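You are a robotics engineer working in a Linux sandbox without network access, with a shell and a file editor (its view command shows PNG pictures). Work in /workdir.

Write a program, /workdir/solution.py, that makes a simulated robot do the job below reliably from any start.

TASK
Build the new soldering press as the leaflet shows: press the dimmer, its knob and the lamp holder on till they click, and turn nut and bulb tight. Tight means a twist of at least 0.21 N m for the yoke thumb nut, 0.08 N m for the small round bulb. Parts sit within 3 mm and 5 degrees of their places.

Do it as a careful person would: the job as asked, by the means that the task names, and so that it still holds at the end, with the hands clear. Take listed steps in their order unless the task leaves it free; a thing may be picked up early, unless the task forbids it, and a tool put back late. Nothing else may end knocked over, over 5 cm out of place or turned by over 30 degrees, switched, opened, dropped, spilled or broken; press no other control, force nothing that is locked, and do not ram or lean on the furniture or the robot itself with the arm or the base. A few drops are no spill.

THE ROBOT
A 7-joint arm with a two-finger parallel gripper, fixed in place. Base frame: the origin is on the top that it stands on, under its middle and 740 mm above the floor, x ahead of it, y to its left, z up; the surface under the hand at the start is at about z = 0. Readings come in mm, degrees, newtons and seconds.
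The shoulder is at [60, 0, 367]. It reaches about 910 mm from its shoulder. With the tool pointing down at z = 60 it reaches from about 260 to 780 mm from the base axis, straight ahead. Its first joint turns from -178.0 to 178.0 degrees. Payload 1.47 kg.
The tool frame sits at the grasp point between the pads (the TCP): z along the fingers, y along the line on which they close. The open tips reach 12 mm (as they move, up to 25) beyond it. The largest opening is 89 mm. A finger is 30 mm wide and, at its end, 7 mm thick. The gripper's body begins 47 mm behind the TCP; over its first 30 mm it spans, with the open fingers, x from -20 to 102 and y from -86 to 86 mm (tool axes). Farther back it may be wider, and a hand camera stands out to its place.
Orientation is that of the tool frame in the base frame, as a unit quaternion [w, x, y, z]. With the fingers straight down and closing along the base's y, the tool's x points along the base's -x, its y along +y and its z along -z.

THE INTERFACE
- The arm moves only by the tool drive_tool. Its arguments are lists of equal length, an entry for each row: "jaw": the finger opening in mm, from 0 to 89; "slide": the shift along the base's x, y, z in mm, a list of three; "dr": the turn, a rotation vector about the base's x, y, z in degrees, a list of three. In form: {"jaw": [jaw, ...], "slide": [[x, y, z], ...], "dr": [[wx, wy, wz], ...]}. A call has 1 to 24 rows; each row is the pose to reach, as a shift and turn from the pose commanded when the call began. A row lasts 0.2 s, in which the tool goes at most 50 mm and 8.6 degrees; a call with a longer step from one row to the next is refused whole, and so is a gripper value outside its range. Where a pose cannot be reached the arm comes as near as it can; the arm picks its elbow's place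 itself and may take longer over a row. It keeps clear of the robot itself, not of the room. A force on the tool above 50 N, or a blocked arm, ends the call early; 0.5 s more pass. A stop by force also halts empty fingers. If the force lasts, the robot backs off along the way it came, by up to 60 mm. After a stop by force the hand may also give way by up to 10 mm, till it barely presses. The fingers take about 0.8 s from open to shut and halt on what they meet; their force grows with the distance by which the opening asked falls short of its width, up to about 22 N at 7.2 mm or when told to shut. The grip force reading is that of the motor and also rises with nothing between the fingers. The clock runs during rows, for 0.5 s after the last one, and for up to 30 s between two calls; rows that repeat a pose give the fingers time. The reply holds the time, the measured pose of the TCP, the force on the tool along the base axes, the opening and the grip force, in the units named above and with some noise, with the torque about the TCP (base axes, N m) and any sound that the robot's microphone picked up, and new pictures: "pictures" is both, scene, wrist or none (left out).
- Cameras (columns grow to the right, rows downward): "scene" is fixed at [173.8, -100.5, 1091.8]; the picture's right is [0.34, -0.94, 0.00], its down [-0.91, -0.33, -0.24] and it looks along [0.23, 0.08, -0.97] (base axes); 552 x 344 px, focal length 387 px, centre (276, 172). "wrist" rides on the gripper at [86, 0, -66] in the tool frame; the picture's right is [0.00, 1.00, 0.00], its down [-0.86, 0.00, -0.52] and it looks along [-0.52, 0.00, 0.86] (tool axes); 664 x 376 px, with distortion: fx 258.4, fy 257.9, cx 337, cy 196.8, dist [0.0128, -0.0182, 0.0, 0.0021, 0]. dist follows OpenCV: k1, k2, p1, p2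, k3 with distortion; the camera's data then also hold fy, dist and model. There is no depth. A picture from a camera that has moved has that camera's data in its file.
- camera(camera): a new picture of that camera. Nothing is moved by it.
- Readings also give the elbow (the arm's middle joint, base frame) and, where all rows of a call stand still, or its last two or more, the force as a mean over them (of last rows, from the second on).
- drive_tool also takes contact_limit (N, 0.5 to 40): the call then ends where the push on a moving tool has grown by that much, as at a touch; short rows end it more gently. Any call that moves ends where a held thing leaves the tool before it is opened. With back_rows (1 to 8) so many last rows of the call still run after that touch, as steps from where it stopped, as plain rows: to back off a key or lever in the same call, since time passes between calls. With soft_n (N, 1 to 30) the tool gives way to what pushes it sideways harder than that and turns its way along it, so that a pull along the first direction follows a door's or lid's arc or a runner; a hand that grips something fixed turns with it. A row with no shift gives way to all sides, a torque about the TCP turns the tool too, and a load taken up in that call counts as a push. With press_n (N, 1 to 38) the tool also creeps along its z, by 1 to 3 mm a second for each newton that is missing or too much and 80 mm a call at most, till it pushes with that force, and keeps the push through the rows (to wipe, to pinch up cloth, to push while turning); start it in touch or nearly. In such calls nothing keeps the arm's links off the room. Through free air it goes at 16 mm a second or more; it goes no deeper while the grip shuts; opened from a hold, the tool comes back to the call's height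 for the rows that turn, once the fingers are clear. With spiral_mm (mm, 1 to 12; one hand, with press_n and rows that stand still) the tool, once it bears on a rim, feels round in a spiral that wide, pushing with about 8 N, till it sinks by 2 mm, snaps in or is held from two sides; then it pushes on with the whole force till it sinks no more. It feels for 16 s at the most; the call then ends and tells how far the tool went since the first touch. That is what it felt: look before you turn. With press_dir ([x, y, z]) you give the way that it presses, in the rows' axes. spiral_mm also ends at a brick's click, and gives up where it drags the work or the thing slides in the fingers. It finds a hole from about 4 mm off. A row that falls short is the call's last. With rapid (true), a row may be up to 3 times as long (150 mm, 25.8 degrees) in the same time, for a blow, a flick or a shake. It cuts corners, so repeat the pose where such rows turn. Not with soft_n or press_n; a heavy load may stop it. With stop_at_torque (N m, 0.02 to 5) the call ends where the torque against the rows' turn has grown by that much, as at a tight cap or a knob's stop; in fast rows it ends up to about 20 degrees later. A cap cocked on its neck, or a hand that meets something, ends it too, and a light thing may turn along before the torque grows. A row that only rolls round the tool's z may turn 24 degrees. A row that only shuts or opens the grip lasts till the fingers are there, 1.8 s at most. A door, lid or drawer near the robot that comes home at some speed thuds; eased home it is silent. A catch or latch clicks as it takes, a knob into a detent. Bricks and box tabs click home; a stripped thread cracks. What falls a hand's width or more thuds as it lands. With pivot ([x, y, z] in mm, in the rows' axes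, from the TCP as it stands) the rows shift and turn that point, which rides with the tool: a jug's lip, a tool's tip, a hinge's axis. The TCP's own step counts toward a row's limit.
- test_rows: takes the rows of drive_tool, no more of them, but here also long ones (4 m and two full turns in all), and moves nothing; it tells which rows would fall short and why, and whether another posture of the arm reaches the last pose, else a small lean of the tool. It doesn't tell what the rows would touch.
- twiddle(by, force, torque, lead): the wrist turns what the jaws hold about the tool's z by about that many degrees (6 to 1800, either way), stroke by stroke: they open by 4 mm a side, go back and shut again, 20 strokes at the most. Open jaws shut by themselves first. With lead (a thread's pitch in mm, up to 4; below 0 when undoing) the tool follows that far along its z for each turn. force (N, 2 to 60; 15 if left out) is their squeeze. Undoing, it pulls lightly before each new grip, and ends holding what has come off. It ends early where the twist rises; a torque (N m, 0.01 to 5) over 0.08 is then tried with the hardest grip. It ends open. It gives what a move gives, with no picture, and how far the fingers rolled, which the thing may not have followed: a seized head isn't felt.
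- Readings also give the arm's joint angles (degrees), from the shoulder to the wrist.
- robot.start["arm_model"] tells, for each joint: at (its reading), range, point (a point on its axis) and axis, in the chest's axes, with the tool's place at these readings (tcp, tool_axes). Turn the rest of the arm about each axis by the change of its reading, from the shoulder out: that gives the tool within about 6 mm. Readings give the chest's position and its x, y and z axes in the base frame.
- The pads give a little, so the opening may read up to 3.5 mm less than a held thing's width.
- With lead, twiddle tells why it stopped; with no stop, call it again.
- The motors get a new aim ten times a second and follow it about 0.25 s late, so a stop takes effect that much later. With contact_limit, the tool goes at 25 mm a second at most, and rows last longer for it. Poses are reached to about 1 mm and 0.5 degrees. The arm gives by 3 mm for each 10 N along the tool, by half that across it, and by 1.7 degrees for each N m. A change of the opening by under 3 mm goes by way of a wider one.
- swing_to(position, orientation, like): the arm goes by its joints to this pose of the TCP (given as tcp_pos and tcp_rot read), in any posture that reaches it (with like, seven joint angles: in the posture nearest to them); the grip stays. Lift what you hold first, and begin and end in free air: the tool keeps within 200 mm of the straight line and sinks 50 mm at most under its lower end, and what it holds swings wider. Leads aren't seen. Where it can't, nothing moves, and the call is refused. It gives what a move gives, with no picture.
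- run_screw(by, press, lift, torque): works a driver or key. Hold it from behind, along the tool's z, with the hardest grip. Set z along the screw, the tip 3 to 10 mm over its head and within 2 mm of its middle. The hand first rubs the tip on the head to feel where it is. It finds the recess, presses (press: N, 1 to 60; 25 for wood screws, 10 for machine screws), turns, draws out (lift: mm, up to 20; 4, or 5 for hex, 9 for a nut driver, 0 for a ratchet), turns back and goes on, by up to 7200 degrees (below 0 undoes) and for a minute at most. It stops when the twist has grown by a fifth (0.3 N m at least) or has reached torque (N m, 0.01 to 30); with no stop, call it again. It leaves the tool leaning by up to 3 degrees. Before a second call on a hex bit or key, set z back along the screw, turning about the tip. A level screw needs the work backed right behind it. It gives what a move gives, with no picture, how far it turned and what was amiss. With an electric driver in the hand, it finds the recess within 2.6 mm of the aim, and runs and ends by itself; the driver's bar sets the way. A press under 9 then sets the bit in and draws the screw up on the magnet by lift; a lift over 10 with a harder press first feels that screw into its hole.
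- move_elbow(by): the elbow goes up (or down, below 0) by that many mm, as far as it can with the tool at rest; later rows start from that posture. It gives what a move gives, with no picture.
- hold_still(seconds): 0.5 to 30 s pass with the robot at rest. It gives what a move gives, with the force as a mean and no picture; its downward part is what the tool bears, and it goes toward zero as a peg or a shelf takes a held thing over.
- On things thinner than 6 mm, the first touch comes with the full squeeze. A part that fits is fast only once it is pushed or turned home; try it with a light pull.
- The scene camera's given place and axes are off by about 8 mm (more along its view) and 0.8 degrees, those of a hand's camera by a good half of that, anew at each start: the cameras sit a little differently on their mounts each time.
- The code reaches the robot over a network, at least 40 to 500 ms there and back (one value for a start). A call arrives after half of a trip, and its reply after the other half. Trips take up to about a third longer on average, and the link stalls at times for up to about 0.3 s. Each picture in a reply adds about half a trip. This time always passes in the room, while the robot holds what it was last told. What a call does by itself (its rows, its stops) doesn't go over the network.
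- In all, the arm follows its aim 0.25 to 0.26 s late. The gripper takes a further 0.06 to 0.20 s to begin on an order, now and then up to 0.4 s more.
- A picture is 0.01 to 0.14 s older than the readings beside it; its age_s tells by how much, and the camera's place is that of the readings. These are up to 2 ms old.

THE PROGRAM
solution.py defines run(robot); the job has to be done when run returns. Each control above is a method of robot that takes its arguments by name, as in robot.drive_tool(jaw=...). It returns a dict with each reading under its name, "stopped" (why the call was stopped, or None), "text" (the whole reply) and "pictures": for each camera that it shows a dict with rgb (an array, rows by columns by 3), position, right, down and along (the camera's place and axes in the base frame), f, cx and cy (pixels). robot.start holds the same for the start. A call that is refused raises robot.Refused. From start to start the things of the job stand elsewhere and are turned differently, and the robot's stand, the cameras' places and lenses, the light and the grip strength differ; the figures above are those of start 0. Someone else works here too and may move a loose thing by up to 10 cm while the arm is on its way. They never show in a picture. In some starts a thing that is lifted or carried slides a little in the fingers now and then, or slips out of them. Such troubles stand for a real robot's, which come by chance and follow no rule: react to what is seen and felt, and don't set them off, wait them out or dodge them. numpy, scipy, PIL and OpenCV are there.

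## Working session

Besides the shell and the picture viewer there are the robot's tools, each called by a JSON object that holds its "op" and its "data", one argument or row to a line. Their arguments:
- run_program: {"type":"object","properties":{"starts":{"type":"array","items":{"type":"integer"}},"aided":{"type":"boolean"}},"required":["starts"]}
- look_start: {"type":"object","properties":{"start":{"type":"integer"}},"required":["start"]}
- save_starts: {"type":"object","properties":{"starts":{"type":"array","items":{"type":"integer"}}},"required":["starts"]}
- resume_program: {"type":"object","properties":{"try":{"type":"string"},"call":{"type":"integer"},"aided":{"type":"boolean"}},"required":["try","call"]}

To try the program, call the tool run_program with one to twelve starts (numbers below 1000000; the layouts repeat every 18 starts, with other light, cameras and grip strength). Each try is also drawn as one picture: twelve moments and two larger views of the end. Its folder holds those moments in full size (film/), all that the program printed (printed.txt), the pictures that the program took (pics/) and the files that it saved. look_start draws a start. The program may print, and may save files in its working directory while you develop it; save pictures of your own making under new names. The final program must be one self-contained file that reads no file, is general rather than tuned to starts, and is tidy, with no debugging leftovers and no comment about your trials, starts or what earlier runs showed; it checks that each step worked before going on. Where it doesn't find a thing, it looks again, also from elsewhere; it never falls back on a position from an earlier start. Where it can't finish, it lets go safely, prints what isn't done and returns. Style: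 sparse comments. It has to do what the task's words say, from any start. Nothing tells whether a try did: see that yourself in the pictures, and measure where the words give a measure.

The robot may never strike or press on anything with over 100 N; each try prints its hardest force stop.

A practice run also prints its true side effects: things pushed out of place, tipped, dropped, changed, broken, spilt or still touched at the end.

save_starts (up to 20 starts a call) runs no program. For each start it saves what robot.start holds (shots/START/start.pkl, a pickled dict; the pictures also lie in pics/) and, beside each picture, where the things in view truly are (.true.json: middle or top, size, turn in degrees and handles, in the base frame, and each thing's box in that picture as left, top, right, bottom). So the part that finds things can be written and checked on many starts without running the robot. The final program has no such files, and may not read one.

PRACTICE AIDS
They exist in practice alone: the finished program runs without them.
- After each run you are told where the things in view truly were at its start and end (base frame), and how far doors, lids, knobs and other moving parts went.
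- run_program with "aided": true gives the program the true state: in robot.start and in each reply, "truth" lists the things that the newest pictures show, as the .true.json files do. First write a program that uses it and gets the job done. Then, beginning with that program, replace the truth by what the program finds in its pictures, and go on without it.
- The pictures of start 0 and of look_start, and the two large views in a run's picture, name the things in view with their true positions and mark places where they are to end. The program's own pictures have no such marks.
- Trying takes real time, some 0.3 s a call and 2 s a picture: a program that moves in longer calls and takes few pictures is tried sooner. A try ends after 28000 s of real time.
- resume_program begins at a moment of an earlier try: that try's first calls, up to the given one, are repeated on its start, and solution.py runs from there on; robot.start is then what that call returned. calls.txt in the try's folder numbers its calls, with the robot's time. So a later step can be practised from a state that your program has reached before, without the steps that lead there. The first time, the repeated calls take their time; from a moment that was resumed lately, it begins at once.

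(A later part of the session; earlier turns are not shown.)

```bash
cd /workdir; cmp solution.py /tmp/final_047.py && echo same; cmp solution.py runs/047_start147/solution.py && echo same2; ls runs/047_start147/film; python - <<'E'
import glob,json,os,numpy as np,cv2
fs=sorted(glob.glob('/workdir/runs/047_start147/pics/*_wrist.json'),key=lambda f:int(os.path.basename(f).split('_')[0]))
print(len(fs))
ims=[]
for f in fs[-62:-22]:
    im=cv2.imread(f[:-4]+'png'); im=cv2.resize(im,(332,188)); cv2.putText(im,os.path.basename(f).split('_')[0],(4,18),0,.6,(0,255,255),2); ims.append(im)
cv2.imwrite('/workdir/v/a.png',np.vstack([np.hstack(ims[k:k+5]) for k in range(0,40,5)]))
E
```

```text
same
same2
00_0s.png
01_71s.png
02_109s.png
03_170s.png
04_265s.png
05_410s.png
06_563s.png
07_775s.png
08_959s.png
09_1185s.png
10_1387s.png
11_1725s.png
158
```

View /workdir/v/a.png

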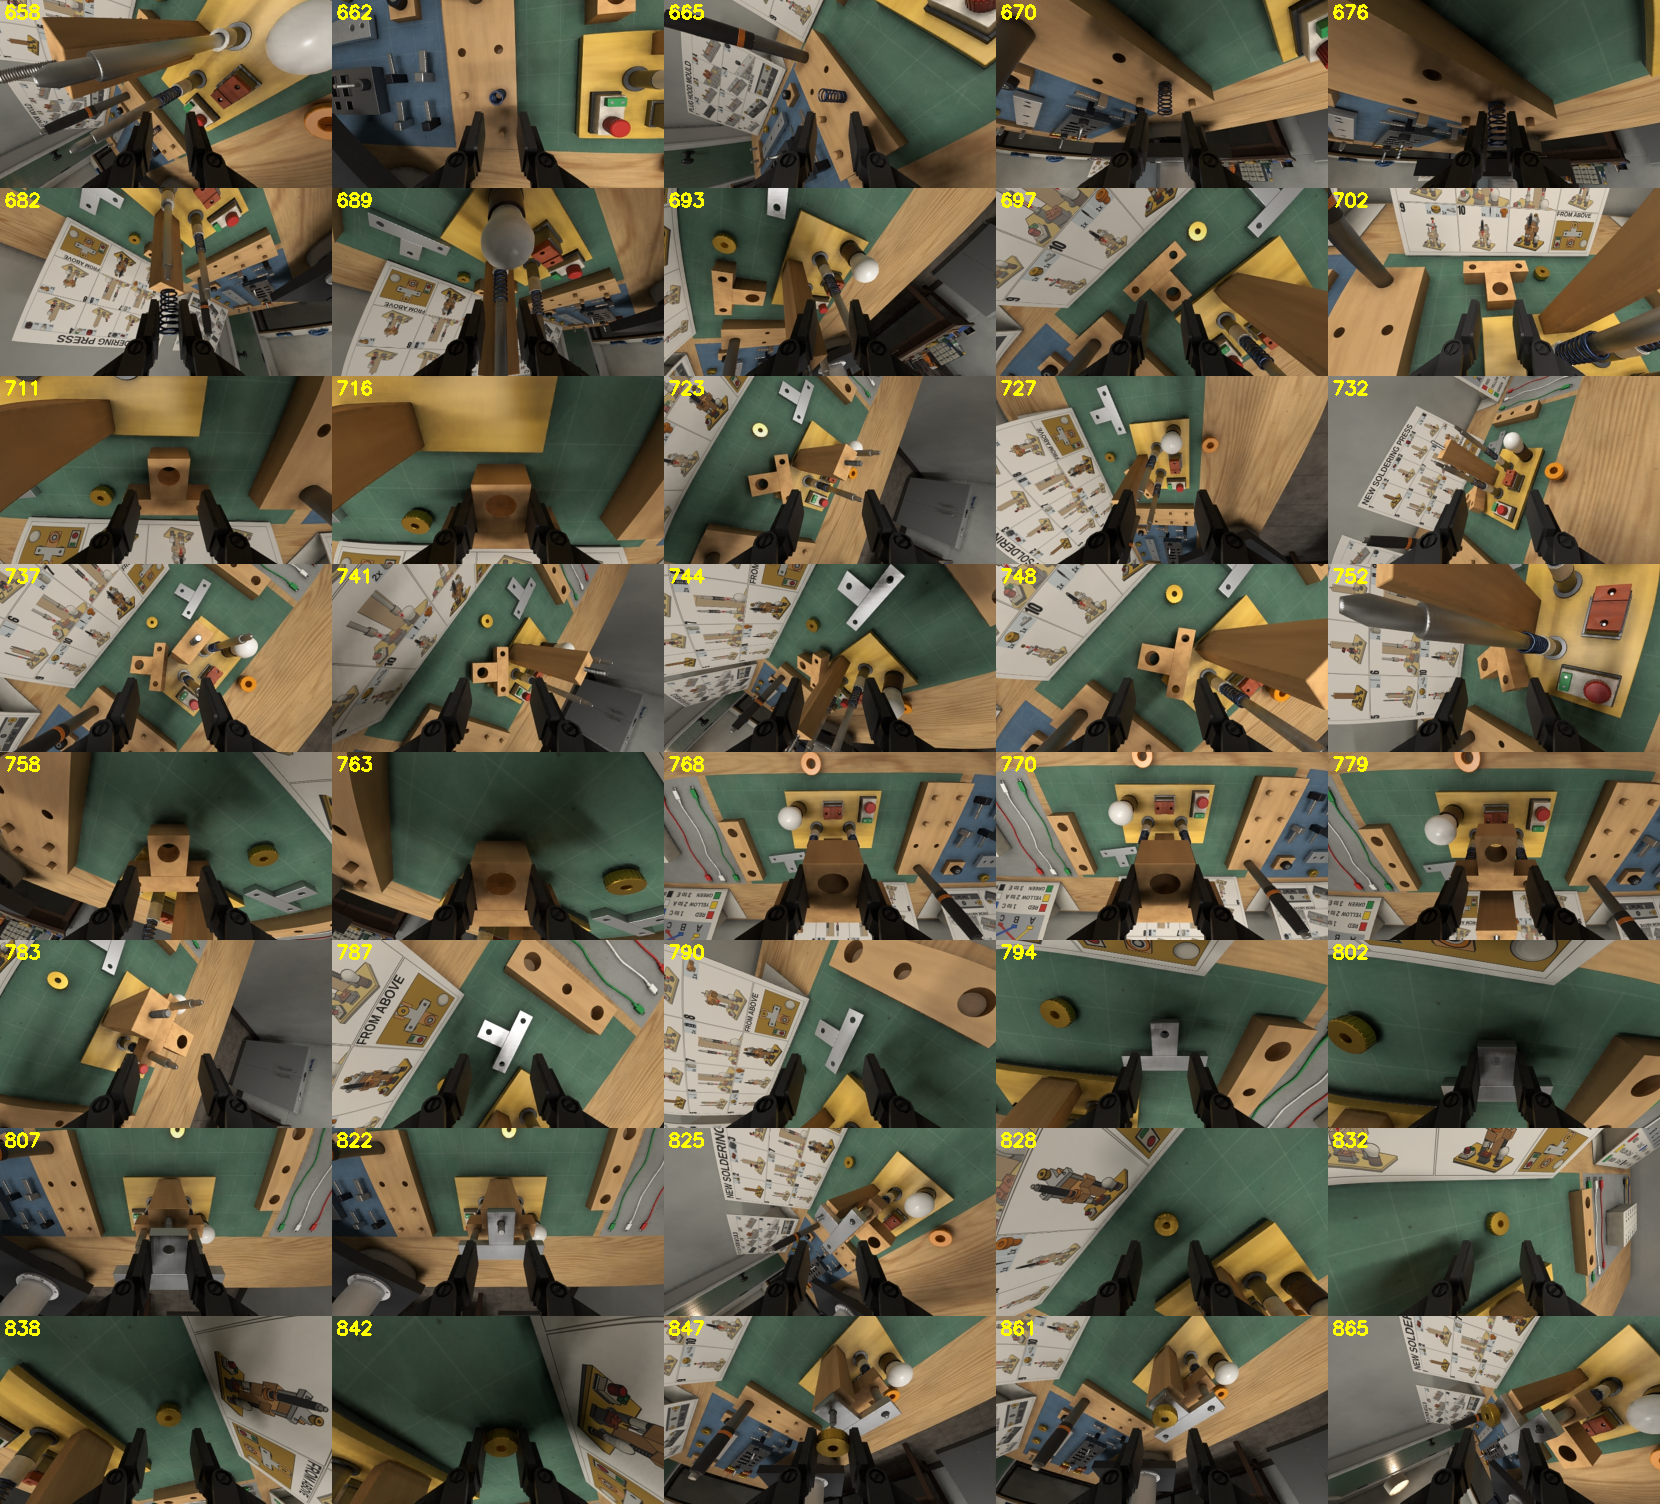

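```bash
cd /workdir; ls; cmp solution.py /tmp/final_047.py && echo same; wc solution.py; ls tries 2>/dev/null | tail -20
```

```text
dev
pics
runs
shots
solution.py
src
start0
v
same
  2290  13858 110460 solution.py
```

```bash
cd /workdir; ls runs | tail; ls runs/047* | head -30
```

```text
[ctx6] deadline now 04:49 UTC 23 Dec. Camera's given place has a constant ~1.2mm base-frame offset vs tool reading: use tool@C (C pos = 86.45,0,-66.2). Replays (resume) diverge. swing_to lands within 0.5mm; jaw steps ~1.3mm
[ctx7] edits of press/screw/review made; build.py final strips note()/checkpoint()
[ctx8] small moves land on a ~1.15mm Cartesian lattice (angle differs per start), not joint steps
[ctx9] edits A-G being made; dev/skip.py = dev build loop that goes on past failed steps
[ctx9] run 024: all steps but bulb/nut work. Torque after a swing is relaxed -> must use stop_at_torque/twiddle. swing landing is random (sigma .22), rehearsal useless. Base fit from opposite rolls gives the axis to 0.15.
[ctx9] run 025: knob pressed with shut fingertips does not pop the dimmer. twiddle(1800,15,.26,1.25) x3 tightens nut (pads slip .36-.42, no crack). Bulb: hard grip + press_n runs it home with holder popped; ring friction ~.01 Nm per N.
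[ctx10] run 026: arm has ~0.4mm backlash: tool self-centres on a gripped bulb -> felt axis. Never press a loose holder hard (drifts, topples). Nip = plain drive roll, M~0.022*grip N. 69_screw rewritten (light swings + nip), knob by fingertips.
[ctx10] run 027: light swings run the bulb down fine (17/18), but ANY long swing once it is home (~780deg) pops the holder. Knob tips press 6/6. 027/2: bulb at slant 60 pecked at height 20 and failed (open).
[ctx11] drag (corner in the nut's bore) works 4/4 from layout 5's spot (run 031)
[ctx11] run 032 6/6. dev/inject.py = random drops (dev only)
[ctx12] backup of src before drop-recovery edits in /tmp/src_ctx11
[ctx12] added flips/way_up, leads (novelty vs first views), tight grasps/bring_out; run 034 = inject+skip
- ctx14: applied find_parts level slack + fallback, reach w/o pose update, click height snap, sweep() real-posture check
047_start148
047_start149
047_start150
047_start151
047_start152
047_start153
047_start154
047_start155
047_start156
047_start158
runs/047_start146:
calls.txt
film
film.png
pics
printed.txt
solution.py

runs/047_start147:
calls.txt
film
film.png
pics
printed.txt
solution.py

runs/047_start148:
calls.txt
film
film.png
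pics
printed.txt
solution.py

runs/047_start149:
calls.txt
film
film.png
pics
printed.txt
```

```bash
cd /workdir; ls src dev; grep -n "carriage" solution.py | head -60
```

```text
dev:
allscenes.py
arm0.py
base0.py
build.py
cal12.pkl
cal12b.pkl
cam.py
colours.pkl
crops.py
dragtest.py
exp1.py
exp2.py
exp3.py
exp4.py
exp5.py
exp6.py
exp7.py
exp8.py
fk0.py
gripview.py
inject.py
k.py
leaf.py
lib.py
m1.py
m2.py
m3.py
m4.py
m5.py
measure.py
mont.py
p.py
pecks.py
rodshow.sh
rodtest.py
show.sh
skip.py
stuck.py
sub.py
sum.sh
survey0.py
t1.py
t10.py
t11.py
t12.py
t13.py
t14.py
t15.py
t16.py
t17.py
t18.py
t19.py
t2.py
t20.py
t21.py
t22.py
t23.py
t24.py
t25.py
t26.py
t27.py
t28.py
t29.py
t3.py
t30.py
t31.py
t32.py
t33.py
t34.py
t35.py
t36.py
t37.py
t38.py
t39.py
t4.py
t40.py
t41.py
t42.py
t43.py
t44.py
t45.py
t46.py
t5.py
t6.py
t7.py
t8.py
t9.py
upto.py
wrap.py

src:
10_geometry.py
20_shapes.py
30_parts.py
40_kinematics.py
45_fitting.py
47_search.py
50_arm.py
55_watch.py
60_grasp.py
65_handle.py
68_mount.py
69_screw.py
70_job.py
413:    carriage = Shape(3).tee(58, 14, 22, -70, 34).bore(12.3, (0, 34), 0, -48).paint(PINE)
418:        carriage.bore(6.3, (0, 34), 42 * k)
452:             Part('carriage', carriage, 1, [(X, -90)], tee(44, 28, -42, 27, 34), 0.6),
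499:    Step('carriage', 'base', (0, 12, 122), [95.4, 78.4]),
500:    Step('yoke', 'base', (0, 12, 200), [30, 17.4], covers='carriage'),
502:    Step('guard', 'carriage', (0, -48, 13), [21]),
```

```bash
cd /workdir; sed -n 395,520p solution.py; cat runs/047_start147/printed.txt
```

```text
def leaflet_shape():
    s, normal = Shape(6), unit((0, -268, 145))
    corners = np.array([(-210.5, 0, 0), (210.5, 0, 0), (210.5, 145, 268), (-210.5, 145, 268)])
    for a, b in zip(corners, np.roll(corners, -1, 0)):
        s.edge(a, b, normal, normal)
    s.blocks = (moved(turn(X, 61.6), [block((-210, 210), (2, 305), (-8, -0.5))])
                + moved(shift(0, 192, 0) @ turn(X, 105), [block((-210, 210), (0, 230), (0, 40))])
                + [block((-210, 210), (8, 192), (0, 3))])
    return s


def kit():
    anvil = Shape(2).box((-19.6, 19.6), (-14.6, 14.6), (0, 30)).paint(STEEL)
    grooved = [(-20, 0), (20, 0), (20, 12), (6.5, 12), (6.5, 9.7), (-6.5, 9.7), (-6.5, 12), (-20, 12)]
    nest = Shape(2).add(Shape(2).prism(grooved, (-13, 13)), turn(X, 90))
    nest.blocks += [block(x, (-13, 13), (0, z)) for x, z in (((-20, -6.5), 12), ((6.5, 20), 12), ((-20, 20), 9.7))]
    carriage = Shape(3).tee(58, 14, 22, -70, 34).bore(12.3, (0, 34), 0, -48).paint(PINE)
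    yoke = Shape(3).tee(56, 13, 16, 60, 12).bore(4.6, (0, 12), 0, 45).paint(ALLOY)
    for k in (-1, 1):
        anvil.lathe([(2.5, 30), (2.5, 36), (1.3, 38)], 14 * k)
        nest.bore(2.8, (0, 12), 14 * k).paint(BRICK)
        carriage.bore(6.3, (0, 34), 42 * k)
        yoke.bore(4.5, (0, 12), 42 * k)
    dimmer = Shape(2).box((-15, 15), (-27, 27), (0, 20)).paint(CREAM)
    dimmer.box((-10.7, 10.7), (14.5, 24.6), (20, 27.7)).paint(GREEN).lathe([(3, 20), (3, 32)], 0, -11)
    knob = Shape(2).lathe([(11, 0), (11, 16.6), (9.4, 18)]).bore(3.2, (0, 12), ends=[0]).paint(RED)
    holder = Shape(2).lathe([(7, 0), (7, 10.4)]).paint(BRASS)
    holder.lathe([(17.5, 10.4), (17.5, 42)]).bore(13.4, (20, 42), ends=[1]).paint(BROWN)
    bulb = Shape(2).lathe([(10, 0), (12.5, 6), (12.5, 19), (14.6, 21), (16.2, 26), (17.4, 32), (19.5, 38)], rims=[1])
    bulb.dome(22.3, 51.3, 38).paint(WHITE)
    rod = Shape(3).lathe([(6, 0), (6, 180), (4, 180), (4, 193), (2, 197)])
    spacer = Shape(2).lathe([(10.4, 0), (10.4, 26)]).bore(6.5, (0, 26)).paint(WHITE)
    spring = Shape(2, 0.75).lathe([(8.6, 1.2), (8.6, 39.2)]).paint(BLUED)
    nut = Shape(2).lathe([(8, 0), (8, 5), (14.8, 5), (14.8, 16)]).bore(4.4, (0, 16)).paint(BRASS)
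    guard = Shape(2).lathe([(11.7, 0), (11.7, 21), (20, 21), (20, 32)]).bore(8.5, (0, 32)).paint(ORANGE)
    iron = Shape(3).lathe([(8, 0), (8, 94), (13, 94), (13, 155), (10.5, 194), (6.5, 194), (6.5, 204)])

    def barrel(width, low, high):
        return [(X, width, (0, 0, (low + high) / 2), (0, 0, (high - low) / 2))]

    def brick(x, y, z):
        return [(X, x, (0, 0, z / 2), (0, y / 2, z / 2)), (Y, y, (0, 0, z / 2), (x / 2, 0, z / 2))]

    def tee(stem, bar, middle, reach, z):
        return [(X, stem, (0, middle, z / 2), (0, reach, z / 2))] + [
            (Y, bar, (x, 0, z / 2), (16, 0, z / 2)) for x in (-40, 40)]

    side, over = (X, 90), (X, 180)
    parts = [Part('anvil', anvil, 2, [side, (Y, 90), (X, 152)], brick(40, 30, 30)),
             Part('nest', nest, 2, [side, (Y, 90), over], brick(40, 26, 12)),
             Part('dimmer', dimmer, 1, [(Y, 90), (Y, -90), side, (X, -90), (Y, 146), (Y, -146)], brick(30, 54, 20),
                  0.6),
             Part('knob', knob, 0, [side, over], barrel(22, 0, 16.6)),
             Part('holder', holder, 0, [side, over, (X, 45)], barrel(36, 11, 42)),
             Part('bulb', bulb, 0, [(X, 78)], barrel(44.6, 51.3, 51.3)),
             Part('carriage', carriage, 1, [(X, -90)], tee(44, 28, -42, 27, 34), 0.6),
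             Part('yoke', yoke, 1, [side], tee(32, 26, 37, 23, 12), 0.6),
             Part('nut', nut, 0, [side, over], barrel(29.8, 5, 16)),
             Part('guard', guard, 0, [(X, 69), side, over], barrel(40, 21, 32)),
             Part('iron', iron, 0, [side], barrel(26, 100, 160), 0.6)]
    for k in ('left', 'right'):
        parts += [Part(k + ' rod', rod, 0, [side, (X, 83), (X, 76), (X, 67)], barrel(12, 90, 180), 0.58),
                  Part(k + ' spacer', spacer, 0, [side], barrel(20.8, 0, 26), 0.55),
                  Part(k + ' spring', spring, 0, [side], barrel(19, 0, 40), 0.6)]
    return {part.name: part for part in parts}


STAND_PLACES = {'left rod': (-28, 25, 4), 'right rod': (28, 25, 4), 'left spring': (-28, -40, 30),
                'right spring': (28, -40, 30), 'left spacer': (-28, -100, 30), 'right spacer': (28, -100, 30),
                'iron': (0, 100, 36)}
RACK_PLACES = {'guard': (0, -70, 8), 'holder': (0, 0, 17.6), 'bulb': (0, 70, 8)}


Thread = namedtuple('Thread', 'pitch torque')


class Step:
    """The part's seat on what carries it; the heights over it of the rims on the way, and those for letting go.

    play: how far off its hole the part may be and still go in.
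    """

    def __init__(self, part, parent, seat, rims, release=(0, 2.5), play=0.7, click=False, slides=False, thread=None,
                 covers=None):
        self.part, self.parent, self.seat, self.rims, self.play = part, parent, shift(seat), rims, play
        self.release, self.click, self.slides, self.thread = np.array(release), click, slides, thread
        self.covers = covers or parent


STEPS = {step.part: step for step in [
    Step('anvil', 'base', (0, -36, PLATE), [7]),
    Step('nest', 'anvil', (0, 0, 30), [8]),
    Step('dimmer', 'base', (-80, -34, PLATE), [6], click=True),
    Step('knob', 'dimmer', (0, -11, 20), [12], (5, 7.5), click=True),
    Step('holder', 'base', (82.2, -35.8, 21.2), [10.4], click=True),
    Step('bulb', 'holder', (0, 0, 21), [21], (12, 17), 1.8, thread=Thread(3.6, 0.1)),
    Step('left rod', 'base', (-42, 12, PLATE), [35.6]),
    Step('right rod', 'base', (42, 12, PLATE), [35.6]),
    Step('left spacer', 'left rod', (0, 0, 35.6), [161.4, 144.4], slides=True),
    Step('right spacer', 'right rod', (0, 0, 35.6), [161.4, 144.4], slides=True),
    Step('left spring', 'left rod', (0, 0, 61.6), [135.4, 118.4], slides=True),
    Step('right spring', 'right rod', (0, 0, 61.6), [135.4, 118.4], slides=True),
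    Step('carriage', 'base', (0, 12, 122), [95.4, 78.4]),
    Step('yoke', 'base', (0, 12, 200), [30, 17.4], covers='carriage'),
    Step('nut', 'base', (0, 57, 212), [18], (6, 9), thread=Thread(1.25, 0.28), covers='yoke'),
    Step('guard', 'carriage', (0, -48, 13), [21]),
    Step('iron', 'guard', (0, 0, -62), [94])]}


# ---------------------------------------------------------------- the arm's shape

SHOULDER = np.array([60.0, 0, 367])
LINKS = {2: (52.5, 0, 293), 3: (-77.5, 0, 342.5), 5: (-76, 0, 246.8)}
JOINT_LOW = np.array([-170, -110, -170, 32, -170, -88, -168.0])
JOINT_HIGH = np.array([170, 112, 170, 176, 170, 170, 168.0])
MAST = post(45, (100, 1400), -102, 170)
ROBOT = [block((-140, 140), (-132, 220), (66, 102)), post(115, (0, 70)), post(70, (100, 430), 60, 0), MAST]
CAMERA = frame(Y, unit([-0.856, 0, -0.517]), unit([-0.517, 0, 0.856]), (86.4, 0, -66.2))


def chain(q):
    """Joint frames, joint places and tool poses for rows of joint angles."""
    q = np.radians(np.atleast_2d(q))
    n = len(q)
carriage: the carriage slipped out of the fingers
The press is built.
```

View /workdir/runs/047_start147/film.png

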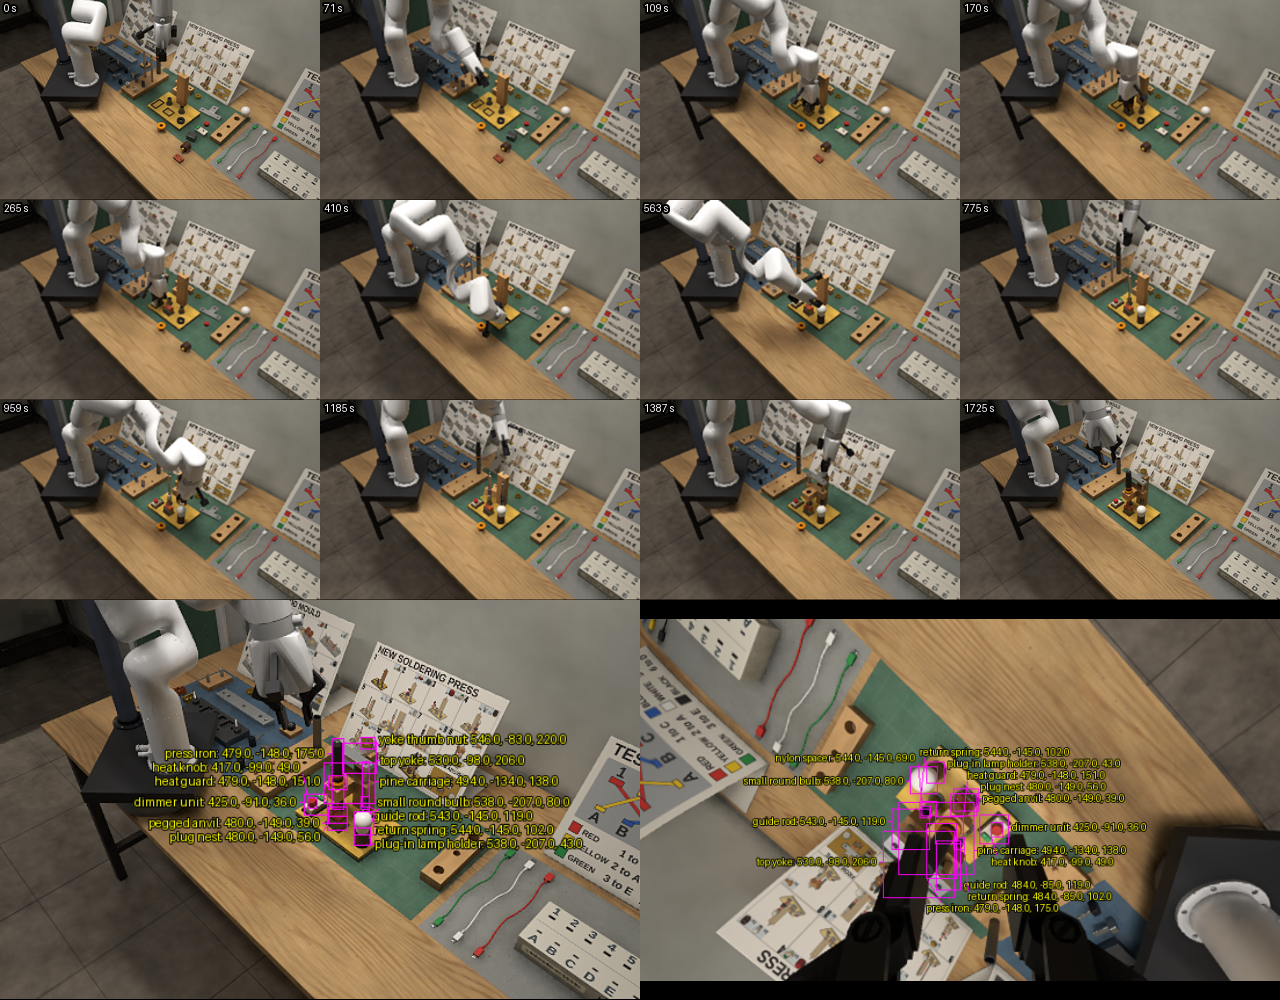

